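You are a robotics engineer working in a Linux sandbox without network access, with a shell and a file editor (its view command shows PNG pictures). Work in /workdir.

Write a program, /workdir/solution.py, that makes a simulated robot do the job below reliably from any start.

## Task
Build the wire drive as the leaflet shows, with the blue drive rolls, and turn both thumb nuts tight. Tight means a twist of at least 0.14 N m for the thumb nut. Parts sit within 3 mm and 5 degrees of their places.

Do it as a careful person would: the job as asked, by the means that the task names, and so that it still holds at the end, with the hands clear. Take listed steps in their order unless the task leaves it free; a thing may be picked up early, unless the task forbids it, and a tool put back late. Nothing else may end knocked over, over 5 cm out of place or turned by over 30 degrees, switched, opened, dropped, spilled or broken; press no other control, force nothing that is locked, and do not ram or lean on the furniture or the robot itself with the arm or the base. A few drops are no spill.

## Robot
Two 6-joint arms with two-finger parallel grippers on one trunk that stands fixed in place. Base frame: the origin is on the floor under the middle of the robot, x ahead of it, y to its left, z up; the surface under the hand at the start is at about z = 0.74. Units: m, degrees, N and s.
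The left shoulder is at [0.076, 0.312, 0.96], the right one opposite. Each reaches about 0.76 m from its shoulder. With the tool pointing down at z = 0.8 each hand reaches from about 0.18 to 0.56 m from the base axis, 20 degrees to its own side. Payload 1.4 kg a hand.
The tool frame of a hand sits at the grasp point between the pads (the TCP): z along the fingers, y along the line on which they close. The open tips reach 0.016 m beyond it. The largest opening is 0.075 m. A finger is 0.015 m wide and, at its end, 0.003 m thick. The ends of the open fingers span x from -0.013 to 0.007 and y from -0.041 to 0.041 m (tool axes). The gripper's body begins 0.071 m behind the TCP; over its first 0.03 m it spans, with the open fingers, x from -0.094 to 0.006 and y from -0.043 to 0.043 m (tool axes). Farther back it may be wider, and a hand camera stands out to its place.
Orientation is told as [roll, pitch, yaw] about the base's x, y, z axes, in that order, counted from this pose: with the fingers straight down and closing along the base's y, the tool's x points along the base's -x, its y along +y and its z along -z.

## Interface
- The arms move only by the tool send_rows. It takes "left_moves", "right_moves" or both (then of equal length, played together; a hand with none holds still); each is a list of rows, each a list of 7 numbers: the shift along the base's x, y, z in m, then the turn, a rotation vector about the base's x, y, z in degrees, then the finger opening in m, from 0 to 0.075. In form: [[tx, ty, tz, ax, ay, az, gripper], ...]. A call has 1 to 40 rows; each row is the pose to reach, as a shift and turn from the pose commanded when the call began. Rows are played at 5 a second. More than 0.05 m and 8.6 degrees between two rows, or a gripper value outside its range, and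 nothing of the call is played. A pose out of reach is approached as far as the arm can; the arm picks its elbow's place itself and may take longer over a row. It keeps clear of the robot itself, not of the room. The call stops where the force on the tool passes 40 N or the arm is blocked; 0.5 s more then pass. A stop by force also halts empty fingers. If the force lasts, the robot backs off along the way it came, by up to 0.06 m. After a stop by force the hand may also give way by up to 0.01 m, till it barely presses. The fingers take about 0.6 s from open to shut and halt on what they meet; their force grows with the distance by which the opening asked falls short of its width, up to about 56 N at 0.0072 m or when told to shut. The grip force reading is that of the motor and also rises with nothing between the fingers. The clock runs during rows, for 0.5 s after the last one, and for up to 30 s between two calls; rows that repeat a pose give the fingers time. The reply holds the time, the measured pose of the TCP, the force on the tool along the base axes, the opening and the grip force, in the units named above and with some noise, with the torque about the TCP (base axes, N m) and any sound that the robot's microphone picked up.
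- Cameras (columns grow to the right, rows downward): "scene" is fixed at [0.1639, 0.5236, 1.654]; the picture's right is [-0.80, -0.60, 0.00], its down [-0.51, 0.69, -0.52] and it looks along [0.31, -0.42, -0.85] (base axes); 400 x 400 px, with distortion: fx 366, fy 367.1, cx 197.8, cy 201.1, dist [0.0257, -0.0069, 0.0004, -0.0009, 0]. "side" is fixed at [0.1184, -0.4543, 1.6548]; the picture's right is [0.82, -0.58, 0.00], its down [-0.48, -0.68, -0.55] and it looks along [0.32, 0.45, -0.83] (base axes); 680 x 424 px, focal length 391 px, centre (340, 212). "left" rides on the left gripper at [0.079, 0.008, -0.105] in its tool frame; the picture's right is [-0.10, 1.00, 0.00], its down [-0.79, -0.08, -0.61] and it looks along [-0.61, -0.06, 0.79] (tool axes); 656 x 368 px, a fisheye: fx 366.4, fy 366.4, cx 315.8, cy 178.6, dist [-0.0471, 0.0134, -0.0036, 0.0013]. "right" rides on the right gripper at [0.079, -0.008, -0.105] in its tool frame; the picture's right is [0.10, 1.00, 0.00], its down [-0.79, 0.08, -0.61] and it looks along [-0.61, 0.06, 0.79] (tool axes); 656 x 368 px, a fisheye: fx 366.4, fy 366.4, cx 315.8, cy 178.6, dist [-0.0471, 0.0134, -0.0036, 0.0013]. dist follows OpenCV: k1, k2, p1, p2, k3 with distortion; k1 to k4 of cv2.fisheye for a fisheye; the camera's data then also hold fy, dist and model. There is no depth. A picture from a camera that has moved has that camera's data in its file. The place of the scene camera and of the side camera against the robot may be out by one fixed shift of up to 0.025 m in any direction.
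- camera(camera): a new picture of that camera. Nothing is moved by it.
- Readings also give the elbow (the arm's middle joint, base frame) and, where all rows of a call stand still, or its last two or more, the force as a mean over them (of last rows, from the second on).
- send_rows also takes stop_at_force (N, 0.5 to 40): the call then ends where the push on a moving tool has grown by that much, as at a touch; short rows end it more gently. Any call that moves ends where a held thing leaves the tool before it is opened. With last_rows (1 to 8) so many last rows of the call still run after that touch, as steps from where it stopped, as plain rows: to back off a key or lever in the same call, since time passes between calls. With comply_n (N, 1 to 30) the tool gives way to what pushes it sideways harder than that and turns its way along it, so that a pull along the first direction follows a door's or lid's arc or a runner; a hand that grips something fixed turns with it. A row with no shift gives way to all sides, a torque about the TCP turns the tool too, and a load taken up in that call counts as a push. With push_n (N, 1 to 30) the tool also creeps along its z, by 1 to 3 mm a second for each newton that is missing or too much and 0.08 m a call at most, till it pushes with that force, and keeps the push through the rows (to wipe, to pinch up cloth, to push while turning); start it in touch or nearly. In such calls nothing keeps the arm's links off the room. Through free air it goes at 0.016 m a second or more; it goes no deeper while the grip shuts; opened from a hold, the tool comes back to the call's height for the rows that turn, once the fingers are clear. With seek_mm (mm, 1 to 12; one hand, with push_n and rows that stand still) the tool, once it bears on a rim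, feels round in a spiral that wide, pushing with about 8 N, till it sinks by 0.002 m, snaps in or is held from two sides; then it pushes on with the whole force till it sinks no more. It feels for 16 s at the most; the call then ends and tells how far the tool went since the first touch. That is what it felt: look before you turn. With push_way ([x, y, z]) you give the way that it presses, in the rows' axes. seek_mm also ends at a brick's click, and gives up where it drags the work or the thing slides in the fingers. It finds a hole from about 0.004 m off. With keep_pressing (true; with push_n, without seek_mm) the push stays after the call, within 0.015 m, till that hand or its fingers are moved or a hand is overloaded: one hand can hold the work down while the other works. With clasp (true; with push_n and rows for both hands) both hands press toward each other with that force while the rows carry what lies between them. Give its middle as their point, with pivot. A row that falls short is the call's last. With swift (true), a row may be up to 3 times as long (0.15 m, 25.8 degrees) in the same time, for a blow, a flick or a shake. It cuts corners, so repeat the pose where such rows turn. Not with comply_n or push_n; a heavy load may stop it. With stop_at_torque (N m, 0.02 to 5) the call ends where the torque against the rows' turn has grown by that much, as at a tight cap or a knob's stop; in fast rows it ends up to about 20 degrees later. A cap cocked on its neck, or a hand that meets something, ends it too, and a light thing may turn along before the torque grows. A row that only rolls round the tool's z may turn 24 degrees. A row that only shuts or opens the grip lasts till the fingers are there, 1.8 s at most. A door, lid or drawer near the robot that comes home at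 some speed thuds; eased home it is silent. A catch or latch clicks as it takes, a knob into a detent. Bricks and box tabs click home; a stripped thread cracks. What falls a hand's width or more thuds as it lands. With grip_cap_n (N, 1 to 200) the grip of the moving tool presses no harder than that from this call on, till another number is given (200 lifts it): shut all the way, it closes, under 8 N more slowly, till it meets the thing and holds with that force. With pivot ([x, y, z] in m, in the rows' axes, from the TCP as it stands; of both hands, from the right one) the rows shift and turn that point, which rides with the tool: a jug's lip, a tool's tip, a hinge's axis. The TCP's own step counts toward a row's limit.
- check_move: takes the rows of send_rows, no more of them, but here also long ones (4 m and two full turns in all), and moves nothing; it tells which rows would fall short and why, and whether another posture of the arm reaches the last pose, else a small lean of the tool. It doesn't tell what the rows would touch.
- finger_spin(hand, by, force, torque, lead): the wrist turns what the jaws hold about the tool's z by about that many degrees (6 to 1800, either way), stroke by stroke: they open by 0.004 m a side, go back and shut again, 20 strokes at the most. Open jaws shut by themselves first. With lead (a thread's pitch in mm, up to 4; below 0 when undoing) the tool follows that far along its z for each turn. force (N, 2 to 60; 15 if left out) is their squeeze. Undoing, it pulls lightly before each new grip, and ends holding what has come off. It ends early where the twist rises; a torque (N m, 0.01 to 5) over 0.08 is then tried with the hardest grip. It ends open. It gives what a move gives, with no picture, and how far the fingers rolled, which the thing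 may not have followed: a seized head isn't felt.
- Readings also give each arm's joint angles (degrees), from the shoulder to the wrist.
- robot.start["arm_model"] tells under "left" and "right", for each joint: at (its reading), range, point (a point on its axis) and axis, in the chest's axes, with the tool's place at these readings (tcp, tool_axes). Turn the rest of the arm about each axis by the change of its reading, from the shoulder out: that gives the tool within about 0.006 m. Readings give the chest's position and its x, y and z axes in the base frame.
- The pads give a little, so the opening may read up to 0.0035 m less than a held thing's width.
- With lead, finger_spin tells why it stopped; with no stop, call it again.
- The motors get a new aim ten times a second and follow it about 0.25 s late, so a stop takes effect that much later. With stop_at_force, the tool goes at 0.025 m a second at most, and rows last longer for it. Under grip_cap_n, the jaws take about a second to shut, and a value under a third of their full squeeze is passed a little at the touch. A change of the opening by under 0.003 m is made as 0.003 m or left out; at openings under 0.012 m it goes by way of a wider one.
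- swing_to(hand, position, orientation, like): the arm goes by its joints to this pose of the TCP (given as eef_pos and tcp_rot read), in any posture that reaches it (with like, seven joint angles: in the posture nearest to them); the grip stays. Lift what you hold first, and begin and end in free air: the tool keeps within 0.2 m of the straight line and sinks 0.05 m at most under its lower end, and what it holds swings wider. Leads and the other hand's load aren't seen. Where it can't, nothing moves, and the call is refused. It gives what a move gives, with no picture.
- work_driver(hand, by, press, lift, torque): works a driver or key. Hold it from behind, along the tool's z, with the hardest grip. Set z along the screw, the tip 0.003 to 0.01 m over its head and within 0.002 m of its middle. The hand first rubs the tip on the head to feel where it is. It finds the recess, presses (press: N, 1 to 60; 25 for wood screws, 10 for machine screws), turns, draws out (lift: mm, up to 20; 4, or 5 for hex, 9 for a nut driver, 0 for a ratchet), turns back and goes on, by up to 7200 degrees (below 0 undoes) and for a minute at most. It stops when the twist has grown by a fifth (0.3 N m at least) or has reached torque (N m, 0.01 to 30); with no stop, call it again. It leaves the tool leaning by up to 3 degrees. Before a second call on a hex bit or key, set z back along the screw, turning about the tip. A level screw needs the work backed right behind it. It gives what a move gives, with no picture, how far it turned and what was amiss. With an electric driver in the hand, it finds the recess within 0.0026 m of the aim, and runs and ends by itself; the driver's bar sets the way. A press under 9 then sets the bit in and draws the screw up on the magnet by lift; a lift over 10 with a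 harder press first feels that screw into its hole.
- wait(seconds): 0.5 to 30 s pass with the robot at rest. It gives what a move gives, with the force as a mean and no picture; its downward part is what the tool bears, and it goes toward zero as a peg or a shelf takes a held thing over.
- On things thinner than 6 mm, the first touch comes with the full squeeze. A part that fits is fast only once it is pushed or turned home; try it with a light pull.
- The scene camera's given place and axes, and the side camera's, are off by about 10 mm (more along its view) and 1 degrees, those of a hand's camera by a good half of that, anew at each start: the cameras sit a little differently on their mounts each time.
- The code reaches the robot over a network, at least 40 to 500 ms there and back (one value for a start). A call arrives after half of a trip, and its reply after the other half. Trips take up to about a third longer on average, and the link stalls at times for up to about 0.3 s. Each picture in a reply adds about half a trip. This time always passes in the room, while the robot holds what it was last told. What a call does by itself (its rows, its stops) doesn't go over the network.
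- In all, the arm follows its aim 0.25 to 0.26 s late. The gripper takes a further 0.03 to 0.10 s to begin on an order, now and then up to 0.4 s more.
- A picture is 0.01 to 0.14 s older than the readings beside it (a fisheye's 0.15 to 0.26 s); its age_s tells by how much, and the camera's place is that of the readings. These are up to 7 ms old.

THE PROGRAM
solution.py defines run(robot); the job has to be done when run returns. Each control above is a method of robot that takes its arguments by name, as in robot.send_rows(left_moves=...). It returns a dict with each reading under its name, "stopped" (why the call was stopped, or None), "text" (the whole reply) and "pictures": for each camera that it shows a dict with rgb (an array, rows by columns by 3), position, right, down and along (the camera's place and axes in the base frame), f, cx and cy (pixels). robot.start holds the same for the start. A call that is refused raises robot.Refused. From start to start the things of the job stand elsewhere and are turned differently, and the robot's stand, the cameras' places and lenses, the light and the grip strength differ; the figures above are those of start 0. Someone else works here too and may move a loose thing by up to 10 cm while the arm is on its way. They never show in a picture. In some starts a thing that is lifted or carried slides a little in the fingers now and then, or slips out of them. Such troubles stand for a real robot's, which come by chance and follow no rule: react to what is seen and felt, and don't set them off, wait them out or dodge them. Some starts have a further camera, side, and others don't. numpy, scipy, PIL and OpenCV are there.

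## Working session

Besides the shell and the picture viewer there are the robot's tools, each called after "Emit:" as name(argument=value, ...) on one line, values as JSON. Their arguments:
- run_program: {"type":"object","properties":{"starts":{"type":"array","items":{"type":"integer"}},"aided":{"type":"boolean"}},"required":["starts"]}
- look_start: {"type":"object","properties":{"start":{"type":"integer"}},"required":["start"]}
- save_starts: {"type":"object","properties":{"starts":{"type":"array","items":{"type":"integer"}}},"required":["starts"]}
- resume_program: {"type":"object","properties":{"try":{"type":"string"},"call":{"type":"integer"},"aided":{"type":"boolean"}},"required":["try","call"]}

Start 0 reads:
time_s: 0.0
left_eef_pos: [0.249, 0.4811, 0.9884]
left_tcp_rot: [0.2, -0.5, 0.1]
left_contact_force: [-0.5, 0.2, -0.8]
left_moment: [0.0, -0.01, -0.01]
left_opening: 0.075
left_gripper_force: 0.0
left_joint angles: [-37.9, 4.5, 0.0, 97.9, 77.0, 89.8, -37.8]
left_elbow: [0.0921, 0.3248, 1.2228]
right_eef_pos: [0.278, -0.4435, 1.0159]
right_tcp_rot: [-1.0, 0.1, -0.2]
right_contact_force: [1.0, 0.9, 0.5]
right_moment: [0.05, -0.02, -0.02]
right_opening: 0.075
right_gripper_force: 0.1
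right_joint angles: [-28.2, 5.9, 0.0, 90.3, 83.4, 90.9, -28.0]
right_elbow: [0.1009, -0.322, 1.223]
chest position: [-0.0, -0.0001, 0.96]
chest axes: [[1.0, 0.0, 0.0], [0.0, 1.0, 0.0], [0.0, 0.0, 1.0]]
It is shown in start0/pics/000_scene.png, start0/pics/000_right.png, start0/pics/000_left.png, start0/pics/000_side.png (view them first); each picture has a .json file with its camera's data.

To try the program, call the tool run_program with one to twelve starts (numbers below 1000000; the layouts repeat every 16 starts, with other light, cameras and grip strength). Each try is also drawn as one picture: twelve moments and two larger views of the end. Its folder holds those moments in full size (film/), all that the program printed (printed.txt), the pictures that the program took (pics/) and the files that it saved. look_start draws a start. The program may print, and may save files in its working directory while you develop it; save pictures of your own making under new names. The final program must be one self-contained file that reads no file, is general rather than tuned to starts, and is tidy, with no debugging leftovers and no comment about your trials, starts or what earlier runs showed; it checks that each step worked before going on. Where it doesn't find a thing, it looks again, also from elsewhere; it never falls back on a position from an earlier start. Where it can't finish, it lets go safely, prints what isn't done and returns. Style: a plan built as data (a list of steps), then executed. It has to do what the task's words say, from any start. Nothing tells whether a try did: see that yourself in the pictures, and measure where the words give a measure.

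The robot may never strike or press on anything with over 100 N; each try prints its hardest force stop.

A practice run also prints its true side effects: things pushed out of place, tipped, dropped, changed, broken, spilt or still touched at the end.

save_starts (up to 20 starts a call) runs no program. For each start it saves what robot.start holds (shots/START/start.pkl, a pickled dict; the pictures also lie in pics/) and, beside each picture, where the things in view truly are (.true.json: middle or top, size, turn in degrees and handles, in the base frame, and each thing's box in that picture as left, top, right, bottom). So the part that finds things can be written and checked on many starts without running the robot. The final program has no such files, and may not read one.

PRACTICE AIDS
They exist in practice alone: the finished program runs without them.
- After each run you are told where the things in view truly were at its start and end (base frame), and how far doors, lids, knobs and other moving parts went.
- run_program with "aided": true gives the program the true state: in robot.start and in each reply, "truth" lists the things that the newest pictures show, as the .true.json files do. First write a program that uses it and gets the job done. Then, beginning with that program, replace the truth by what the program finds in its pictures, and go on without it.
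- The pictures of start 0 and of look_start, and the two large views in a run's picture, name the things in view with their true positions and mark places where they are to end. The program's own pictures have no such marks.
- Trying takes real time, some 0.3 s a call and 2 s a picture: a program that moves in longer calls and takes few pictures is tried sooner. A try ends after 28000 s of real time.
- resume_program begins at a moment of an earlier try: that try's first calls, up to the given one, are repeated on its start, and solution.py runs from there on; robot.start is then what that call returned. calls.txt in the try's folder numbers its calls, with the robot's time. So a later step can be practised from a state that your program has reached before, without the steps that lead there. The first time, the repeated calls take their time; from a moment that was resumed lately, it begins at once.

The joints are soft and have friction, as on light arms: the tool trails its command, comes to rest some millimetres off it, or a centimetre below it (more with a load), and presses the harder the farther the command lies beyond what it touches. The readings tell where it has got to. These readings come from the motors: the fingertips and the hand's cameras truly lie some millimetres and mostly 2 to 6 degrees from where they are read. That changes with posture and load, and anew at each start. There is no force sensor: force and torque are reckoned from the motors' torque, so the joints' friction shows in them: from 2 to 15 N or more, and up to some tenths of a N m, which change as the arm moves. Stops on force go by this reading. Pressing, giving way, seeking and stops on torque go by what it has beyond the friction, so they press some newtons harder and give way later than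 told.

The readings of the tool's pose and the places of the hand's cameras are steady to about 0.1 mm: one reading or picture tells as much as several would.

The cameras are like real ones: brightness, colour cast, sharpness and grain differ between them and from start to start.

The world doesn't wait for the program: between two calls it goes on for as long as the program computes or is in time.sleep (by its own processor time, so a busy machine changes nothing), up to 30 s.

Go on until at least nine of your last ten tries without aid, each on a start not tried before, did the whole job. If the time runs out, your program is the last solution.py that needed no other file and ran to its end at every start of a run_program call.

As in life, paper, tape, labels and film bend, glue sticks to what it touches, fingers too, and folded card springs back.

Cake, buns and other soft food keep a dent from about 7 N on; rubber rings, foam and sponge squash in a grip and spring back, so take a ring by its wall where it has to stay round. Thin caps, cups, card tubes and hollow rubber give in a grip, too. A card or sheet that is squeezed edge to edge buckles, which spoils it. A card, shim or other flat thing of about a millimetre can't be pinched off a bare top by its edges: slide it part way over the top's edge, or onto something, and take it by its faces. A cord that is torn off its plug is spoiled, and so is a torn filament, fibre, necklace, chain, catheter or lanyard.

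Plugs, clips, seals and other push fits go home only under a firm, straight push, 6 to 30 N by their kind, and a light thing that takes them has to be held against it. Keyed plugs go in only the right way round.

```bash
cd /workdir; ls -laR . | head -50; cat start0/pics/*.json; nproc; free -g; python3 -V; pip list 2>/dev/null
```

```text
.:
total 16
drwxr-xr-x  4 agent agent 4096 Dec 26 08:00 .
drwxr-xr-x 22 root  root  4096 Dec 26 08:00 ..
drwxr-xr-x  2 agent agent 4096 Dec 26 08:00 pics
drwxr-xr-x  3 agent agent 4096 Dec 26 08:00 start0

./pics:
total 8
drwxr-xr-x 2 agent agent 4096 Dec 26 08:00 .
drwxr-xr-x 4 agent agent 4096 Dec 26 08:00 ..

./start0:
total 12
drwxr-xr-x 3 agent agent 4096 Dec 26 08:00 .
drwxr-xr-x 4 agent agent 4096 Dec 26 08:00 ..
drwxr-xr-x 2 agent agent 4096 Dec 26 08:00 pics

./start0/pics:
total 1408
drwxr-xr-x 2 agent agent   4096 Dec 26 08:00 .
drwxr-xr-x 3 agent agent   4096 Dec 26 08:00 ..
-rw-r--r-- 1 agent agent    275 Jan  1  1970 000_left.json
-rw-r--r-- 1 agent agent 355247 Jan  1  1970 000_left.png
-rw-r--r-- 1 agent agent    276 Jan  1  1970 000_right.json
-rw-r--r-- 1 agent agent 338331 Jan  1  1970 000_right.png
-rw-r--r-- 1 agent agent    276 Jan  1  1970 000_scene.json
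-rw-r--r-- 1 agent agent 249022 Jan  1  1970 000_scene.png
-rw-r--r-- 1 agent agent    198 Jan  1  1970 000_side.json
-rw-r--r-- 1 agent agent 468938 Jan  1  1970 000_side.png
{"position": [0.1684, 0.4877, 1.0925], "right": [0.0951, 0.9955, 0.0054], "down": [0.781, -0.0779, 0.6197], "along": [0.6173, -0.0547, -0.7848], "f": 366.4, "cx": 315.8, "cy": 178.6, "fy": 366.4, "dist": [-0.0471, 0.0134, -0.0036, 0.0013], "model": "fisheye", "age_s": 0.168}{"position": [0.1995, -0.4481, 1.1207], "right": [-0.093, 0.9955, -0.0176], "down": [0.7876, 0.0844, 0.6104], "along": [0.6091, 0.0429, -0.7919], "f": 366.4, "cx": 315.8, "cy": 178.6, "fy": 366.4, "dist": [-0.0471, 0.0134, -0.0036, 0.0013], "model": "fisheye", "age_s": 0.214}{"position": [0.1639, 0.5236, 1.654], "right": [-0.8026, -0.5965, 0.0], "down": [-0.5092, 0.6852, -0.5208], "along": [0.3107, -0.418, -0.8537], "f": 366.0, "cx": 197.8, "cy": 201.1, "fy": 367.1, "dist": [0.0257, -0.0069, 0.0004, -0.0009, 0], "model": "radial", "age_s": 0.036}{"position": [0.1184, -0.4543, 1.6548], "right": [0.8181, -0.5751, 0.0], "down": [-0.4794, -0.682, -0.5523], "along": [0.3176, 0.4518, -0.8337], "f": 390.8, "cx": 340.0, "cy": 212.0, "age_s": 0.037}2
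               total        used        free      shared  buff/cache   available
Mem:               3           0           3           0           0           3
Swap:              0           0           0
Python 3.13.15
```

View /workdir/start0/pics/000_scene.png

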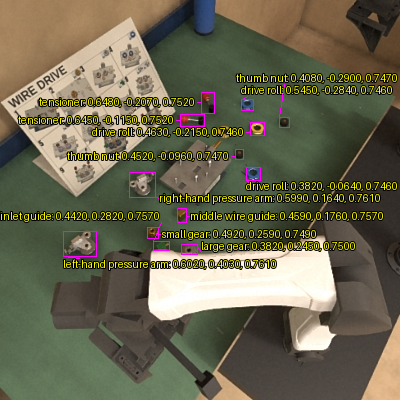

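View /workdir/start0/pics/000_side.png

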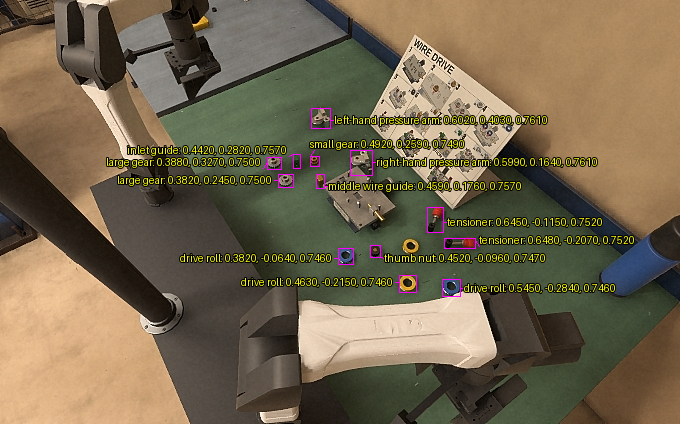

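View /workdir/start0/pics/000_left.png

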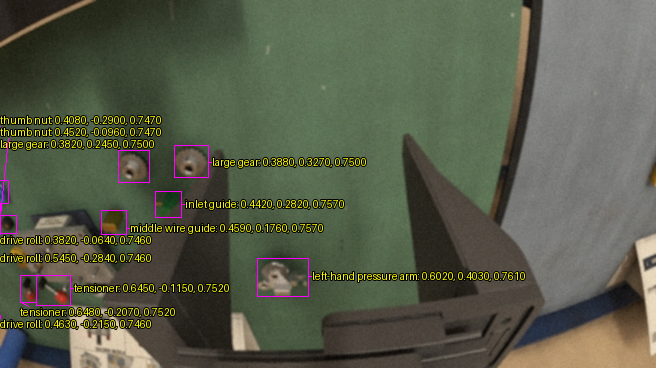

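View /workdir/start0/pics/000_right.png

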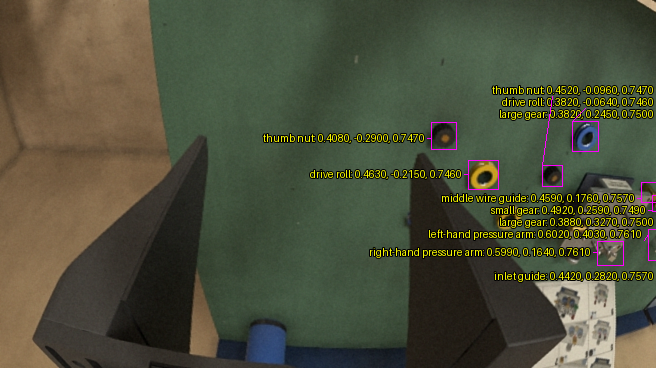

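Emit:
save_starts(starts=[0,1,2,3,4,5,6,7,8,9,10,11,12,13,14,15])

```text
shots/0: start.pkl, pics/000_scene.true.json, pics/000_right.true.json, pics/000_left.true.json, pics/000_side.true.json
shots/1: start.pkl, pics/000_scene.true.json, pics/000_right.true.json, pics/000_left.true.json, pics/000_side.true.json
shots/2: start.pkl, pics/000_scene.true.json, pics/000_right.true.json, pics/000_left.true.json, pics/000_side.true.json
shots/3: start.pkl, pics/000_scene.true.json, pics/000_right.true.json, pics/000_left.true.json, pics/000_side.true.json
shots/4: start.pkl, pics/000_scene.true.json, pics/000_right.true.json, pics/000_left.true.json, pics/000_side.true.json
shots/5: start.pkl, pics/000_scene.true.json, pics/000_right.true.json, pics/000_left.true.json, pics/000_side.true.json
shots/6: start.pkl, pics/000_scene.true.json, pics/000_right.true.json, pics/000_left.true.json, pics/000_side.true.json
shots/7: start.pkl, pics/000_scene.true.json, pics/000_right.true.json, pics/000_left.true.json, pics/000_side.true.json
shots/8: start.pkl, pics/000_scene.true.json, pics/000_right.true.json, pics/000_left.true.json, pics/000_side.true.json
shots/9: start.pkl, pics/000_scene.true.json, pics/000_right.true.json, pics/000_left.true.json, pics/000_side.true.json
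shots/10: start.pkl, pics/000_scene.true.json, pics/000_right.true.json, pics/000_left.true.json, pics/000_side.true.json
shots/11: start.pkl, pics/000_scene.true.json, pics/000_right.true.json, pics/000_left.true.json, pics/000_side.true.json
shots/12: start.pkl, pics/000_scene.true.json, pics/000_right.true.json, pics/000_left.true.json, pics/000_side.true.json
shots/13: start.pkl, pics/000_scene.true.json, pics/000_right.true.json, pics/000_left.true.json, pics/000_side.true.json
shots/14: start.pkl, pics/000_scene.true.json, pics/000_right.true.json, pics/000_left.true.json, pics/000_side.true.json
shots/15: start.pkl, pics/000_scene.true.json, pics/000_right.true.json, pics/000_left.true.json, pics/000_side.true.json
```

Emit:
look_start(start=1)

```text
time_s: 0.0
left_eef_pos: [0.2534, 0.4719, 0.9883]
left_tcp_rot: [0.4, 0.4, 0.3]
left_contact_force: [0.0, -0.5, 0.2]
left_moment: [0.04, 0.01, 0.02]
left_opening: 0.0751
left_gripper_force: 0.1
left_joint angles: [-35.6, 4.7, 0.0, 97.9, 77.5, 90.6, -35.3]
left_elbow: [0.0939, 0.324, 1.223]
right_eef_pos: [0.2711, -0.4528, 1.0197]
right_tcp_rot: [-0.9, -0.1, -0.3]
right_contact_force: [-0.2, 1.0, 0.0]
right_moment: [0.0, 0.01, 0.05]
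right_opening: 0.0751
right_gripper_force: 0.1
right_joint angles: [-30.6, 5.6, 0.0, 89.6, 84.2, 90.7, -30.3]
right_elbow: [0.0991, -0.323, 1.2229]
chest position: [-0.0, 0.0, 0.9601]
chest axes: [[1.0, 0.0, 0.0], [0.0, 1.0, 0.0], [0.0, 0.0, 1.0]]
pictures: runs/002_start1/pics/000_scene.png, runs/002_start1/pics/000_right.png, runs/002_start1/pics/000_left.png, runs/002_start1/pics/000_side.png
```

View /workdir/runs/002_start1/pics/000_side.png

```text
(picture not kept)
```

View /workdir/runs/002_start1/pics/000_scene.png

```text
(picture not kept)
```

```bash
cd /workdir; cat > tools_list.py <<'E'
import json,glob,pickle,numpy as np
for s in range(16):
    th={}
    for f in glob.glob(f'shots/{s}/pics/*.true.json'):
        for t in json.load(open(f))['things']:
            th[(t['name'],tuple(t['centre']))]=t
    d=pickle.load(open(f'shots/{s}/start.pkl','rb'))
    print('---',s,list(d['pictures']),d['chest position'],d['left_eef_pos'],d['right_eef_pos'])
    for c in ('scene','side'):
        if c in d['pictures']:
            p=d['pictures'][c];print('   ',c,p['position'],p['along'],p['f'],p['rgb'].shape)
    for k in sorted(th):
        t=th[k];print('  ',t['name'],t['centre'],t['size'],t['yaw'],t['tilt'],t['foot_top_z'], [x for x in t if x not in('name','centre','size','yaw','tilt','foot_top_z','box')])
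E
python3 tools_list.py
```

```text
--- 0 ['scene', 'right', 'left', 'side'] [-0.0, -0.0001, 0.96] [0.249, 0.4811, 0.9884] [0.278, -0.4435, 1.0159]
    scene [0.1639 0.5236 1.654 ] [ 0.3107 -0.418  -0.8537] 366.0 (400, 400, 3)
    side [ 0.1184 -0.4543  1.6548] [ 0.3176  0.4518 -0.8337] 390.8 (424, 680, 3)
   drive roll [0.382, -0.064, 0.746] [0.04, 0.04, 0.012] -88.0 0 [0.74, 0.752] []
   drive roll [0.463, -0.215, 0.746] [0.04, 0.04, 0.012] -90.0 0 [0.74, 0.752] []
   drive roll [0.545, -0.284, 0.746] [0.04, 0.04, 0.012] -97.0 0 [0.74, 0.752] []
   inlet guide [0.442, 0.282, 0.757] [0.043, 0.016, 0.034] -114.0 0 [0.74, 0.774] []
   large gear [0.382, 0.245, 0.75] [0.04, 0.04, 0.02] -94.0 0 [0.74, 0.76] []
   large gear [0.388, 0.327, 0.75] [0.04, 0.04, 0.02] -85.0 0 [0.74, 0.76] []
   left-hand pressure arm [0.602, 0.403, 0.761] [0.076, 0.056, 0.042] -100.0 0 [0.74, 0.782] []
   middle wire guide [0.459, 0.176, 0.757] [0.024, 0.014, 0.034] -99.0 0 [0.74, 0.774] []
   right-hand pressure arm [0.599, 0.164, 0.761] [0.076, 0.056, 0.042] -109.0 0 [0.74, 0.782] []
   small gear [0.492, 0.259, 0.749] [0.025, 0.025, 0.018] -71.0 0 [0.74, 0.758] []
   tensioner [0.645, -0.115, 0.752] [0.023, 0.075, 0.024] -62.0 0 [0.74, 0.764] []
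   tensioner [0.648, -0.207, 0.752] [0.023, 0.075, 0.024] -124.0 0 [0.74, 0.764] []
   thumb nut [0.408, -0.29, 0.747] [0.026, 0.026, 0.015] -110.0 0 [0.74, 0.755] []
   thumb nut [0.452, -0.096, 0.747] [0.026, 0.026, 0.015] -64.0 0 [0.74, 0.755] []
--- 1 ['scene', 'right', 'left', 'side'] [-0.0, 0.0, 0.9601] [0.2534, 0.4719, 0.9883] [0.2711, -0.4528, 1.0197]
    scene [ 0.3102 -0.5657  1.6237] [ 0.0905  0.6047 -0.7913] 412.4 (400, 400, 3)
    side [0.2782 0.5755 1.6234] [ 0.2468 -0.5501 -0.7978] 465.6 (424, 680, 3)
   drive roll [0.463, -0.215, 0.746] [0.04, 0.04, 0.012] -90.0 0 [0.74, 0.752] []
   drive roll [0.531, -0.315, 0.746] [0.04, 0.04, 0.012] -105.0 0 [0.74, 0.752] []
   drive roll [0.557, -0.055, 0.746] [0.04, 0.04, 0.012] -105.0 0 [0.74, 0.752] []
   inlet guide [0.49, 0.236, 0.757] [0.043, 0.016, 0.034] -96.0 0 [0.74, 0.774] []
   large gear [0.333, 0.271, 0.75] [0.04, 0.04, 0.02] -79.0 0 [0.74, 0.76] []
   large gear [0.493, 0.162, 0.75] [0.04, 0.04, 0.02] -62.0 0 [0.74, 0.76] []
   left-hand pressure arm [0.543, 0.388, 0.761] [0.076, 0.056, 0.042] -70.0 0 [0.74, 0.782] []
   middle wire guide [0.529, 0.22, 0.757] [0.024, 0.014, 0.034] -75.0 0 [0.74, 0.774] []
   right-hand pressure arm [0.599, 0.252, 0.761] [0.076, 0.056, 0.042] -116.0 0 [0.74, 0.782] []
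   small gear [0.353, 0.11, 0.749] [0.025, 0.025, 0.018] -75.0 0 [0.74, 0.758] []
   tensioner [0.622, -0.127, 0.752] [0.023, 0.075, 0.024] -85.0 0 [0.74, 0.764] []
   tensioner [0.644, -0.227, 0.752] [0.023, 0.075, 0.024] -98.0 0 [0.74, 0.764] []
   thumb nut [0.458, -0.293, 0.747] [0.026, 0.026, 0.015] -90.0 0 [0.74, 0.755] []
   thumb nut [0.465, -0.158, 0.747] [0.026, 0.026, 0.015] -84.0 0 [0.74, 0.755] []
--- 2 ['scene', 'right', 'left', 'side'] [0.0002, -0.0, 0.96] [0.2563, 0.4749, 0.9894] [0.3038, -0.135, 0.9899]
    scene [ 0.4994 -0.4774  1.6233] [-0.0078  0.5274 -0.8496] 373.1 (400, 400, 3)
    side [-0.0316 -0.4987  1.9009] [ 0.3848  0.4265 -0.8186] 582.5 (424, 680, 3)
   drive roll [0.451, -0.153, 0.746] [0.04, 0.04, 0.012] -89.0 0 [0.74, 0.752] []
   drive roll [0.463, -0.215, 0.746] [0.04, 0.04, 0.012] -90.0 0 [0.74, 0.752] []
   drive roll [0.538, -0.14, 0.746] [0.04, 0.04, 0.012] -90.0 0 [0.74, 0.752] []
   drive roll [0.594, -0.321, 0.746] [0.04, 0.04, 0.012] -60.0 0 [0.74, 0.752] []
   inlet guide [0.46, 0.28, 0.757] [0.043, 0.016, 0.034] -115.0 0 [0.74, 0.774] []
   large gear [0.371, 0.3, 0.75] [0.04, 0.04, 0.02] -94.0 0 [0.74, 0.76] []
   large gear [0.415, 0.37, 0.75] [0.04, 0.04, 0.02] -81.0 0 [0.74, 0.76] []
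   left-hand pressure arm [0.547, 0.374, 0.761] [0.076, 0.056, 0.042] -92.0 0 [0.74, 0.782] []
   middle wire guide [0.547, 0.236, 0.757] [0.024, 0.014, 0.034] -75.0 0 [0.74, 0.774] []
   right-hand pressure arm [0.625, 0.142, 0.761] [0.076, 0.056, 0.042] -124.0 0 [0.74, 0.782] []
   small gear [0.444, 0.178, 0.749] [0.025, 0.025, 0.018] -82.0 0 [0.74, 0.758] []
   tensioner [0.625, -0.056, 0.752] [0.023, 0.075, 0.024] -70.0 0 [0.74, 0.764] []
   tensioner [0.689, -0.198, 0.752] [0.023, 0.075, 0.024] -125.0 0 [0.74, 0.764] []
   thumb nut [0.43, -0.333, 0.747] [0.026, 0.026, 0.015] -88.0 0 [0.74, 0.755] []
   thumb nut [0.622, -0.18, 0.747] [0.026, 0.026, 0.015] -80.0 0 [0.74, 0.755] []
--- 3 ['scene', 'right', 'left', 'side'] [0.0, 0.0, 0.96] [0.2458, 0.4829, 0.9889] [0.2763, -0.4407, 1.0177]
    scene [ 0.8341 -0.6304  1.4636] [-0.3942  0.6452 -0.6545] 420.3 (400, 400, 3)
    side [0.1515 0.0021 1.8103] [ 0.345   0.0433 -0.9376] 490.2 (424, 680, 3)
   drive roll [0.401, -0.157, 0.746] [0.04, 0.04, 0.012] -84.0 0 [0.74, 0.752] []
   drive roll [0.463, -0.215, 0.746] [0.04, 0.04, 0.012] -90.0 0 [0.74, 0.752] []
   drive roll [0.542, -0.295, 0.746] [0.04, 0.04, 0.012] -71.0 0 [0.74, 0.752] []
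   inlet guide [0.514, 0.34, 0.757] [0.043, 0.016, 0.034] -99.0 0 [0.74, 0.774] []
   large gear [0.362, 0.165, 0.75] [0.04, 0.04, 0.02] -78.0 0 [0.74, 0.76] []
   large gear [0.438, 0.281, 0.75] [0.04, 0.04, 0.02] -78.0 0 [0.74, 0.76] []
   left-hand pressure arm [0.652, 0.414, 0.761] [0.076, 0.056, 0.042] -92.0 0 [0.74, 0.782] []
   middle wire guide [0.451, 0.172, 0.757] [0.024, 0.014, 0.034] -56.0 0 [0.74, 0.774] []
   right-hand pressure arm [0.67, 0.272, 0.761] [0.076, 0.056, 0.042] -56.0 0 [0.74, 0.782] []
   small gear [0.518, 0.21, 0.749] [0.025, 0.025, 0.018] -113.0 0 [0.74, 0.758] []
   tensioner [0.635, -0.025, 0.752] [0.023, 0.075, 0.024] -106.0 0 [0.74, 0.764] []
   tensioner [0.636, -0.231, 0.752] [0.023, 0.075, 0.024] -117.0 0 [0.74, 0.764] []
   thumb nut [0.389, -0.221, 0.747] [0.026, 0.026, 0.015] -112.0 0 [0.74, 0.755] []
   thumb nut [0.54, -0.189, 0.747] [0.026, 0.026, 0.015] -84.0 0 [0.74, 0.755] []
--- 4 ['scene', 'right', 'left', 'side'] [0.0001, 0.0001, 0.96] [0.2775, 0.4413, 0.9873] [0.2453, -0.4824, 0.988]
    scene [0.0463 0.2949 1.6979] [ 0.4247 -0.3769 -0.8232] 343.8 (400, 400, 3)
    side [ 0.3641 -0.5555  1.6968] [ 0.1161  0.5131 -0.8504] 436.3 (424, 680, 3)
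   drive roll [0.408, -0.238, 0.746] [0.04, 0.04, 0.012] -77.0 0 [0.74, 0.752] []
   drive roll [0.463, -0.315, 0.746] [0.04, 0.04, 0.012] -90.0 0 [0.74, 0.752] []
   drive roll [0.544, -0.402, 0.746] [0.04, 0.04, 0.012] -79.0 0 [0.74, 0.752] []
   inlet guide [0.525, 0.202, 0.757] [0.043, 0.016, 0.034] -97.0 0 [0.74, 0.774] []
   large gear [0.34, 0.058, 0.75] [0.04, 0.04, 0.02] -62.0 0 [0.74, 0.76] []
   large gear [0.427, 0.256, 0.75] [0.04, 0.04, 0.02] -71.0 0 [0.74, 0.76] []
   left-hand pressure arm [0.551, 0.321, 0.761] [0.076, 0.056, 0.042] -61.0 0 [0.74, 0.782] []
   middle wire guide [0.461, 0.067, 0.757] [0.024, 0.014, 0.034] -123.0 0 [0.74, 0.774] []
   right-hand pressure arm [0.587, 0.131, 0.761] [0.076, 0.056, 0.042] -94.0 0 [0.74, 0.782] []
   small gear [0.43, 0.12, 0.749] [0.025, 0.025, 0.018] -106.0 0 [0.74, 0.758] []
   tensioner [0.638, -0.255, 0.752] [0.023, 0.075, 0.024] -97.0 0 [0.74, 0.764] []
   tensioner [0.756, -0.253, 0.752] [0.023, 0.075, 0.024] -84.0 0 [0.74, 0.764] []
   thumb nut [0.357, -0.331, 0.747] [0.026, 0.026, 0.015] -120.0 0 [0.74, 0.755] []
   thumb nut [0.626, -0.35, 0.747] [0.026, 0.026, 0.015] -116.0 0 [0.74, 0.755] []
--- 5 ['scene', 'right', 'left', 'side'] [-0.0002, -0.0001, 0.9599] [0.2519, 0.4795, 0.9892] [0.316, -0.1088, 0.9901]
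    scene [0.8591 0.4565 1.5943] [-0.4206 -0.3917 -0.8183] 382.1 (400, 400, 3)
    side [0.2143 0.6284 1.5968] [ 0.302  -0.5784 -0.7578] 464.2 (424, 680, 3)
   drive roll [0.463, -0.215, 0.746] [0.04, 0.04, 0.012] -90.0 0 [0.74, 0.752] []
   drive roll [0.464, -0.134, 0.746] [0.04, 0.04, 0.012] -95.0 0 [0.74, 0.752] []
   drive roll [0.538, -0.14, 0.746] [0.04, 0.04, 0.012] -90.0 0 [0.74, 0.752] []
   drive roll [0.552, -0.336, 0.746] [0.04, 0.04, 0.012] -88.0 0 [0.74, 0.752] []
   inlet guide [0.568, 0.166, 0.757] [0.043, 0.016, 0.034] -52.0 0 [0.74, 0.774] []
   large gear [0.487, 0.282, 0.75] [0.04, 0.04, 0.02] -93.0 0 [0.74, 0.76] []
   large gear [0.494, 0.42, 0.75] [0.04, 0.04, 0.02] -119.0 0 [0.74, 0.76] []
   left-hand pressure arm [0.59, 0.419, 0.761] [0.076, 0.056, 0.042] -86.0 0 [0.74, 0.782] []
   middle wire guide [0.511, 0.197, 0.757] [0.024, 0.014, 0.034] -103.0 0 [0.74, 0.774] []
   right-hand pressure arm [0.605, 0.285, 0.761] [0.076, 0.056, 0.042] -89.0 0 [0.74, 0.782] []
   small gear [0.341, 0.16, 0.749] [0.025, 0.025, 0.018] -58.0 0 [0.74, 0.758] []
   tensioner [0.573, -0.065, 0.752] [0.023, 0.075, 0.024] -105.0 0 [0.74, 0.764] []
   tensioner [0.68, -0.215, 0.752] [0.023, 0.075, 0.024] -86.0 0 [0.74, 0.764] []
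   thumb nut [0.393, -0.263, 0.747] [0.026, 0.026, 0.015] -70.0 0 [0.74, 0.755] []
   thumb nut [0.642, -0.139, 0.747] [0.026, 0.026, 0.015] -72.0 0 [0.74, 0.755] []
--- 6 ['scene', 'right', 'left', 'side'] [0.0, -0.0001, 0.96] [0.2392, 0.4885, 1.0167] [0.2828, -0.4349, 0.9871]
    scene [ 0.2238 -0.4603  1.6898] [ 0.2741  0.5177 -0.8105] 442.5 (400, 400, 3)
    side [0.3185 0.5564 1.6889] [ 0.2211 -0.5062 -0.8336] 468.4 (424, 680, 3)
   drive roll [0.387, -0.036, 0.746] [0.04, 0.04, 0.012] -83.0 0 [0.74, 0.752] []
   drive roll [0.463, -0.215, 0.746] [0.04, 0.04, 0.012] -90.0 0 [0.74, 0.752] []
   drive roll [0.563, -0.305, 0.746] [0.04, 0.04, 0.012] -102.0 0 [0.74, 0.752] []
   inlet guide [0.506, 0.181, 0.757] [0.043, 0.016, 0.034] -68.0 0 [0.74, 0.774] []
   large gear [0.366, 0.33, 0.75] [0.04, 0.04, 0.02] -99.0 0 [0.74, 0.76] []
   large gear [0.413, 0.184, 0.75] [0.04, 0.04, 0.02] -90.0 0 [0.74, 0.76] []
   left-hand pressure arm [0.641, 0.409, 0.761] [0.076, 0.056, 0.042] -95.0 0 [0.74, 0.782] []
   middle wire guide [0.506, 0.238, 0.757] [0.024, 0.014, 0.034] -92.0 0 [0.74, 0.774] []
   right-hand pressure arm [0.637, 0.155, 0.761] [0.076, 0.056, 0.042] -64.0 0 [0.74, 0.782] []
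   small gear [0.56, 0.218, 0.749] [0.025, 0.025, 0.018] -121.0 0 [0.74, 0.758] []
   tensioner [0.549, -0.066, 0.752] [0.023, 0.075, 0.024] -59.0 0 [0.74, 0.764] []
   tensioner [0.629, -0.21, 0.752] [0.023, 0.075, 0.024] -69.0 0 [0.74, 0.764] []
   thumb nut [0.401, -0.165, 0.747] [0.026, 0.026, 0.015] -111.0 0 [0.74, 0.755] []
   thumb nut [0.524, -0.242, 0.747] [0.026, 0.026, 0.015] -69.0 0 [0.74, 0.755] []
--- 7 ['scene', 'right', 'left', 'side'] [0.0003, -0.0001, 0.96] [0.2989, 0.1453, 0.9903] [0.2679, -0.4501, 1.0069]
    scene [0.3775 0.8269 1.4072] [ 0.0841 -0.7902 -0.6071] 349.5 (400, 400, 3)
    side [ 0.4649 -0.5432  1.6984] [-0.0367  0.5439 -0.8384] 432.3 (424, 680, 3)
   drive roll [0.376, -0.128, 0.746] [0.04, 0.04, 0.012] -123.0 0 [0.74, 0.752] []
   drive roll [0.463, -0.215, 0.746] [0.04, 0.04, 0.012] -90.0 0 [0.74, 0.752] []
   drive roll [0.533, -0.338, 0.746] [0.04, 0.04, 0.012] -84.0 0 [0.74, 0.752] []
   drive roll [0.538, -0.14, 0.746] [0.04, 0.04, 0.012] -90.0 0 [0.74, 0.752] []
   inlet guide [0.42, 0.277, 0.757] [0.043, 0.016, 0.034] -90.0 0 [0.74, 0.774] []
   large gear [0.373, 0.215, 0.75] [0.04, 0.04, 0.02] -77.0 0 [0.74, 0.76] []
   large gear [0.462, 0.374, 0.75] [0.04, 0.04, 0.02] -87.0 0 [0.74, 0.76] []
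   left-hand pressure arm [0.63, 0.424, 0.761] [0.076, 0.056, 0.042] -86.0 0 [0.74, 0.782] []
   middle wire guide [0.525, 0.2, 0.757] [0.024, 0.014, 0.034] -106.0 0 [0.74, 0.774] []
   right-hand pressure arm [0.661, 0.169, 0.761] [0.076, 0.056, 0.042] -79.0 0 [0.74, 0.782] []
   small gear [0.339, 0.107, 0.749] [0.025, 0.025, 0.018] -107.0 0 [0.74, 0.758] []
   tensioner [0.645, -0.131, 0.752] [0.023, 0.075, 0.024] -91.0 0 [0.74, 0.764] []
   tensioner [0.694, -0.255, 0.752] [0.023, 0.075, 0.024] -115.0 0 [0.74, 0.764] []
   thumb nut [0.337, -0.28, 0.747] [0.026, 0.026, 0.015] -121.0 0 [0.74, 0.755] []
   thumb nut [0.517, -0.194, 0.747] [0.026, 0.026, 0.015] -116.0 0 [0.74, 0.755] []
--- 8 ['scene', 'right', 'left', 'side'] [-0.0001, 0.0002, 0.9603] [0.2706, -0.0261, 0.9918] [0.2277, -0.32, 1.027]
    scene [ 0.1422 -1.0634  1.7933] [ 0.1633  0.61   -0.7754] 534.5 (400, 400, 3)
    side [0.5492 0.5229 1.7943] [-0.1257 -0.6472 -0.7519] 582.5 (424, 680, 3)
   drive roll [0.176, -0.479, 0.746] [0.04, 0.04, 0.012] -135.0 0 [0.74, 0.752] []
   drive roll [0.218, -0.618, 0.746] [0.04, 0.04, 0.012] -137.0 0 [0.74, 0.752] []
   drive roll [0.24, -0.327, 0.746] [0.04, 0.04, 0.012] -121.0 0 [0.74, 0.752] []
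   drive roll [0.282, -0.479, 0.746] [0.04, 0.04, 0.012] -135.0 0 [0.74, 0.752] []
   inlet guide [0.499, -0.182, 0.757] [0.043, 0.016, 0.034] -115.0 0 [0.74, 0.774] []
   large gear [0.396, -0.111, 0.75] [0.04, 0.04, 0.02] -113.0 0 [0.74, 0.76] []
   large gear [0.579, -0.104, 0.75] [0.04, 0.04, 0.02] -118.0 0 [0.74, 0.76] []
   left-hand pressure arm [0.659, -0.134, 0.761] [0.076, 0.056, 0.042] -134.0 0 [0.74, 0.782] []
   middle wire guide [0.51, -0.264, 0.757] [0.024, 0.014, 0.034] -131.0 0 [0.74, 0.774] []
   right-hand pressure arm [0.605, -0.246, 0.761] [0.076, 0.056, 0.042] -137.0 0 [0.74, 0.782] []
   small gear [0.449, -0.149, 0.749] [0.025, 0.025, 0.018] -158.0 0 [0.74, 0.758] []
   tensioner [0.348, -0.458, 0.752] [0.023, 0.075, 0.024] -153.0 0 [0.74, 0.764] []
   tensioner [0.35, -0.579, 0.752] [0.023, 0.075, 0.024] -160.0 0 [0.74, 0.764] []
   thumb nut [0.1, -0.488, 0.747] [0.026, 0.026, 0.015] -139.0 0 [0.74, 0.755] []
   thumb nut [0.258, -0.41, 0.747] [0.026, 0.026, 0.015] -165.0 0 [0.74, 0.755] []
--- 9 ['scene', 'right', 'left', 'side'] [0.0001, -0.0001, 0.9599] [0.2926, 0.1601, 0.99] [0.3106, -0.1204, 0.9902]
    scene [0.0214 1.0156 1.6033] [ 0.3838 -0.7055 -0.5958] 534.5 (400, 400, 3)
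    side [ 0.6995 -0.5995  1.4091] [-0.332   0.6728 -0.6611] 477.6 (424, 680, 3)
   drive roll [0.405, -0.213, 0.746] [0.04, 0.04, 0.012] -97.0 0 [0.74, 0.752] []
   drive roll [0.463, -0.215, 0.746] [0.04, 0.04, 0.012] -90.0 0 [0.74, 0.752] []
   drive roll [0.467, -0.141, 0.746] [0.04, 0.04, 0.012] -114.0 0 [0.74, 0.752] []
   drive roll [0.538, -0.14, 0.746] [0.04, 0.04, 0.012] -90.0 0 [0.74, 0.752] []
   inlet guide [0.418, 0.194, 0.757] [0.043, 0.016, 0.034] -127.0 0 [0.74, 0.774] []
   large gear [0.408, 0.274, 0.75] [0.04, 0.04, 0.02] -83.0 0 [0.74, 0.76] []
   large gear [0.437, 0.41, 0.75] [0.04, 0.04, 0.02] -82.0 0 [0.74, 0.76] []
   left-hand pressure arm [0.579, 0.417, 0.761] [0.076, 0.056, 0.042] -83.0 0 [0.74, 0.782] []
   middle wire guide [0.572, 0.207, 0.757] [0.024, 0.014, 0.034] -118.0 0 [0.74, 0.774] []
   right-hand pressure arm [0.639, 0.296, 0.761] [0.076, 0.056, 0.042] -124.0 0 [0.74, 0.782] []
   small gear [0.357, 0.128, 0.749] [0.025, 0.025, 0.018] -100.0 0 [0.74, 0.758] []
   tensioner [0.549, -0.288, 0.752] [0.023, 0.075, 0.024] -71.0 0 [0.74, 0.764] []
   tensioner [0.567, -0.063, 0.752] [0.023, 0.075, 0.024] -68.0 0 [0.74, 0.764] []
   thumb nut [0.371, -0.283, 0.747] [0.026, 0.026, 0.015] -110.0 0 [0.74, 0.755] []
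   thumb nut [0.674, -0.126, 0.747] [0.026, 0.026, 0.015] -72.0 0 [0.74, 0.755] []
--- 10 ['scene', 'right', 'left', 'side'] [-0.0001, -0.0001, 0.9601] [0.2436, 0.4846, 0.9881] [0.2797, -0.4391, 0.9862]
    scene [0.6299 0.707  1.5461] [-0.1675 -0.6435 -0.7469] 395.4 (400, 400, 3)
    side [ 0.1324 -0.496   1.6249] [ 0.2862  0.5091 -0.8118] 391.4 (424, 680, 3)
   drive roll [0.463, -0.215, 0.746] [0.04, 0.04, 0.012] -90.0 0 [0.74, 0.752] []
   drive roll [0.465, -0.148, 0.746] [0.04, 0.04, 0.012] -80.0 0 [0.74, 0.752] []
   drive roll [0.519, -0.316, 0.746] [0.04, 0.04, 0.012] -111.0 0 [0.74, 0.752] []
   inlet guide [0.42, 0.295, 0.757] [0.043, 0.016, 0.034] -60.0 0 [0.74, 0.774] []
   large gear [0.37, 0.191, 0.75] [0.04, 0.04, 0.02] -92.0 0 [0.74, 0.76] []
   large gear [0.494, 0.39, 0.75] [0.04, 0.04, 0.02] -54.0 0 [0.74, 0.76] []
   left-hand pressure arm [0.659, 0.372, 0.761] [0.076, 0.056, 0.042] -103.0 0 [0.74, 0.782] []
   middle wire guide [0.506, 0.184, 0.757] [0.024, 0.014, 0.034] -124.0 0 [0.74, 0.774] []
   right-hand pressure arm [0.663, 0.201, 0.761] [0.076, 0.056, 0.042] -79.0 0 [0.74, 0.782] []
   small gear [0.484, 0.229, 0.749] [0.025, 0.025, 0.018] -109.0 0 [0.74, 0.758] []
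   tensioner [0.59, -0.04, 0.752] [0.023, 0.075, 0.024] -82.0 0 [0.74, 0.764] []
   tensioner [0.635, -0.166, 0.752] [0.023, 0.075, 0.024] -79.0 0 [0.74, 0.764] []
   thumb nut [0.362, -0.162, 0.747] [0.026, 0.026, 0.015] -129.0 0 [0.74, 0.755] []
   thumb nut [0.482, -0.091, 0.747] [0.026, 0.026, 0.015] -73.0 0 [0.74, 0.755] []
--- 11 ['scene', 'right', 'left', 'side'] [-0.0, 0.0, 0.9598] [0.2864, 0.1746, 0.9895] [0.2767, -0.4413, 0.9868]
    scene [ 0.3021 -0.5672  1.6231] [ 0.2478  0.5971 -0.763 ] 457.7 (400, 400, 3)
    side [0.4809 0.8705 1.8816] [ 0.0127 -0.6052 -0.796 ] 573.6 (424, 680, 3)
   drive roll [0.4, -0.017, 0.746] [0.04, 0.04, 0.012] -118.0 0 [0.74, 0.752] []
   drive roll [0.463, -0.215, 0.746] [0.04, 0.04, 0.012] -90.0 0 [0.74, 0.752] []
   drive roll [0.554, -0.285, 0.746] [0.04, 0.04, 0.012] -95.0 0 [0.74, 0.752] []
   inlet guide [0.402, 0.233, 0.757] [0.043, 0.016, 0.034] -64.0 0 [0.74, 0.774] []
   large gear [0.387, 0.162, 0.75] [0.04, 0.04, 0.02] -92.0 0 [0.74, 0.76] []
   large gear [0.435, 0.382, 0.75] [0.04, 0.04, 0.02] -72.0 0 [0.74, 0.76] []
   left-hand pressure arm [0.543, 0.421, 0.761] [0.076, 0.056, 0.042] -116.0 0 [0.74, 0.782] []
   middle wire guide [0.596, 0.173, 0.757] [0.024, 0.014, 0.034] -112.0 0 [0.74, 0.774] []
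   right-hand pressure arm [0.616, 0.254, 0.761] [0.076, 0.056, 0.042] -92.0 0 [0.74, 0.782] []
   small gear [0.541, 0.178, 0.749] [0.025, 0.025, 0.018] -126.0 0 [0.74, 0.758] []
   tensioner [0.597, -0.043, 0.752] [0.023, 0.075, 0.024] -56.0 0 [0.74, 0.764] []
   tensioner [0.638, -0.263, 0.752] [0.023, 0.075, 0.024] -90.0 0 [0.74, 0.764] []
   thumb nut [0.414, -0.203, 0.747] [0.026, 0.026, 0.015] -92.0 0 [0.74, 0.755] []
   thumb nut [0.522, -0.228, 0.747] [0.026, 0.026, 0.015] -115.0 0 [0.74, 0.755] []
--- 12 ['scene', 'right', 'left', 'side'] [0.0, -0.0001, 0.96] [0.2557, 0.4678, 0.9851] [0.3016, -0.1411, 0.9899]
    scene [0.7491 0.7636 1.8881] [-0.2179 -0.556  -0.8021] 534.5 (400, 400, 3)
    side [0.088  0.4317 1.6115] [ 0.3568 -0.3837 -0.8517] 437.2 (424, 680, 3)
   drive roll [0.41, -0.045, 0.746] [0.04, 0.04, 0.012] -58.0 0 [0.74, 0.752] []
   drive roll [0.463, -0.215, 0.746] [0.04, 0.04, 0.012] -90.0 0 [0.74, 0.752] []
   drive roll [0.538, -0.14, 0.746] [0.04, 0.04, 0.012] -90.0 0 [0.74, 0.752] []
   drive roll [0.54, -0.303, 0.746] [0.04, 0.04, 0.012] -57.0 0 [0.74, 0.752] []
   inlet guide [0.489, 0.296, 0.757] [0.043, 0.016, 0.034] -119.0 0 [0.74, 0.774] []
   large gear [0.403, 0.287, 0.75] [0.04, 0.04, 0.02] -81.0 0 [0.74, 0.76] []
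   large gear [0.45, 0.368, 0.75] [0.04, 0.04, 0.02] -69.0 0 [0.74, 0.76] []
   left-hand pressure arm [0.691, 0.259, 0.761] [0.076, 0.056, 0.042] -84.0 0 [0.74, 0.782] []
   middle wire guide [0.484, 0.174, 0.757] [0.024, 0.014, 0.034] -119.0 0 [0.74, 0.774] []
   right-hand pressure arm [0.599, 0.256, 0.761] [0.076, 0.056, 0.042] -69.0 0 [0.74, 0.782] []
   small gear [0.579, 0.155, 0.749] [0.025, 0.025, 0.018] -74.0 0 [0.74, 0.758] []
   tensioner [0.502, -0.091, 0.752] [0.023, 0.075, 0.024] -93.0 0 [0.74, 0.764] []
   tensioner [0.614, -0.121, 0.752] [0.023, 0.075, 0.024] -83.0 0 [0.74, 0.764] []
   thumb nut [0.516, -0.219, 0.747] [0.026, 0.026, 0.015] -106.0 0 [0.74, 0.755] []
   thumb nut [0.603, -0.255, 0.747] [0.026, 0.026, 0.015] -55.0 0 [0.74, 0.755] []
--- 13 ['scene', 'right', 'left', 'side'] [-0.0001, 0.0001, 0.9599] [0.2862, 0.1715, 0.9899] [0.3024, -0.1313, 0.9901]
    scene [0.8026 0.5031 1.5951] [-0.3291 -0.4633 -0.8228] 370.7 (400, 400, 3)
    side [0.0925 0.6893 1.4202] [ 0.4394 -0.6482 -0.6219] 543.0 (424, 680, 3)
   drive roll [0.393, -0.082, 0.746] [0.04, 0.04, 0.012] -59.0 0 [0.74, 0.752] []
   drive roll [0.463, -0.215, 0.746] [0.04, 0.04, 0.012] -90.0 0 [0.74, 0.752] []
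   drive roll [0.538, -0.14, 0.746] [0.04, 0.04, 0.012] -90.0 0 [0.74, 0.752] []
   drive roll [0.549, -0.303, 0.746] [0.04, 0.04, 0.012] -101.0 0 [0.74, 0.752] []
   inlet guide [0.478, 0.304, 0.757] [0.043, 0.016, 0.034] -83.0 0 [0.74, 0.774] []
   large gear [0.392, 0.266, 0.75] [0.04, 0.04, 0.02] -116.0 0 [0.74, 0.76] []
   large gear [0.485, 0.405, 0.75] [0.04, 0.04, 0.02] -87.0 0 [0.74, 0.76] []
   left-hand pressure arm [0.59, 0.384, 0.761] [0.076, 0.056, 0.042] -55.0 0 [0.74, 0.782] []
   middle wire guide [0.416, 0.145, 0.757] [0.024, 0.014, 0.034] -77.0 0 [0.74, 0.774] []
   right-hand pressure arm [0.606, 0.237, 0.761] [0.076, 0.056, 0.042] -119.0 0 [0.74, 0.782] []
   small gear [0.348, 0.1, 0.749] [0.025, 0.025, 0.018] -65.0 0 [0.74, 0.758] []
   tensioner [0.573, -0.065, 0.752] [0.023, 0.075, 0.024] -81.0 0 [0.74, 0.764] []
   tensioner [0.754, -0.217, 0.752] [0.023, 0.075, 0.024] -99.0 0 [0.74, 0.764] []
   thumb nut [0.338, -0.249, 0.747] [0.026, 0.026, 0.015] -77.0 0 [0.74, 0.755] []
   thumb nut [0.621, -0.138, 0.747] [0.026, 0.026, 0.015] -77.0 0 [0.74, 0.755] []
--- 14 ['scene', 'right', 'left', 'side'] [-0.0, -0.0, 0.9601] [0.29, 0.1668, 0.9905] [0.2731, -0.4496, 0.9878]
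    scene [0.3229 0.7569 1.4146] [ 0.1218 -0.7602 -0.6382] 387.7 (400, 400, 3)
    side [ 0.7064 -0.4964  1.6377] [-0.2547  0.523  -0.8134] 492.6 (424, 680, 3)
   drive roll [0.42, -0.147, 0.746] [0.04, 0.04, 0.012] -89.0 0 [0.74, 0.752] []
   drive roll [0.463, -0.215, 0.746] [0.04, 0.04, 0.012] -90.0 0 [0.74, 0.752] []
   drive roll [0.542, -0.285, 0.746] [0.04, 0.04, 0.012] -75.0 0 [0.74, 0.752] []
   inlet guide [0.483, 0.319, 0.757] [0.043, 0.016, 0.034] -116.0 0 [0.74, 0.774] []
   large gear [0.365, 0.317, 0.75] [0.04, 0.04, 0.02] -94.0 0 [0.74, 0.76] []
   large gear [0.467, 0.164, 0.75] [0.04, 0.04, 0.02] -63.0 0 [0.74, 0.76] []
   left-hand pressure arm [0.551, 0.397, 0.761] [0.076, 0.056, 0.042] -89.0 0 [0.74, 0.782] []
   middle wire guide [0.571, 0.215, 0.757] [0.024, 0.014, 0.034] -97.0 0 [0.74, 0.774] []
   right-hand pressure arm [0.655, 0.222, 0.761] [0.076, 0.056, 0.042] -83.0 0 [0.74, 0.782] []
   small gear [0.366, 0.114, 0.749] [0.025, 0.025, 0.018] -85.0 0 [0.74, 0.758] []
   tensioner [0.619, -0.068, 0.752] [0.023, 0.075, 0.024] -78.0 0 [0.74, 0.764] []
   tensioner [0.625, -0.255, 0.752] [0.023, 0.075, 0.024] -113.0 0 [0.74, 0.764] []
   thumb nut [0.46, -0.268, 0.747] [0.026, 0.026, 0.015] -114.0 0 [0.74, 0.755] []
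   thumb nut [0.522, -0.211, 0.747] [0.026, 0.026, 0.015] -123.0 0 [0.74, 0.755] []
--- 15 ['scene', 'right', 'left', 'side'] [-0.0, 0.0, 0.9601] [0.2547, 0.4753, 0.9881] [0.2706, -0.4496, 0.9878]
    scene [0.3329 0.5493 1.6678] [ 0.1841 -0.5254 -0.8307] 406.4 (400, 400, 3)
    side [-0.0074 -0.2883  1.6699] [ 0.5036  0.3732 -0.7792] 582.5 (424, 680, 3)
   drive roll [0.391, -0.023, 0.746] [0.04, 0.04, 0.012] -110.0 0 [0.74, 0.752] []
   drive roll [0.463, -0.215, 0.746] [0.04, 0.04, 0.012] -90.0 0 [0.74, 0.752] []
   drive roll [0.558, -0.33, 0.746] [0.04, 0.04, 0.012] -117.0 0 [0.74, 0.752] []
   inlet guide [0.496, 0.159, 0.757] [0.043, 0.016, 0.034] -88.0 0 [0.74, 0.774] []
   large gear [0.411, 0.287, 0.75] [0.04, 0.04, 0.02] -68.0 0 [0.74, 0.76] []
   large gear [0.481, 0.376, 0.75] [0.04, 0.04, 0.02] -107.0 0 [0.74, 0.76] []
   left-hand pressure arm [0.586, 0.408, 0.761] [0.076, 0.056, 0.042] -82.0 0 [0.74, 0.782] []
   middle wire guide [0.419, 0.151, 0.757] [0.024, 0.014, 0.034] -111.0 0 [0.74, 0.774] []
   right-hand pressure arm [0.588, 0.193, 0.761] [0.076, 0.056, 0.042] -82.0 0 [0.74, 0.782] []
   small gear [0.507, 0.221, 0.749] [0.025, 0.025, 0.018] -120.0 0 [0.74, 0.758] []
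   tensioner [0.664, -0.273, 0.752] [0.023, 0.075, 0.024] -110.0 0 [0.74, 0.764] []
   tensioner [0.666, -0.14, 0.752] [0.023, 0.075, 0.024] -96.0 0 [0.74, 0.764] []
   thumb nut [0.451, -0.303, 0.747] [0.026, 0.026, 0.015] -111.0 0 [0.74, 0.755] []
   thumb nut [0.64, -0.093, 0.747] [0.026, 0.026, 0.015] -73.0 0 [0.74, 0.755] []
```

```bash
cd /workdir; mkdir -p v; python3 -c "
import cv2,numpy as np
ims=[]
for s in range(16):
    im=cv2.imread(f'shots/{s}/pics/000_scene.png'); im=cv2.resize(im,(400,400)); cv2.putText(im,str(s),(5,20),0,0.7,(0,255,255),2); ims.append(im)
cv2.imwrite('v/a.png',np.vstack([np.hstack(ims[i*4:i*4+4]) for i in range(4)]))
im=cv2.imread('shots/1/pics/000_side.png')
cv2.imwrite('v/b.png',cv2.resize(im[60:400,40:440],None,fx=4,fy=4,interpolation=cv2.INTER_CUBIC))
"
```

```text
(no output)
```

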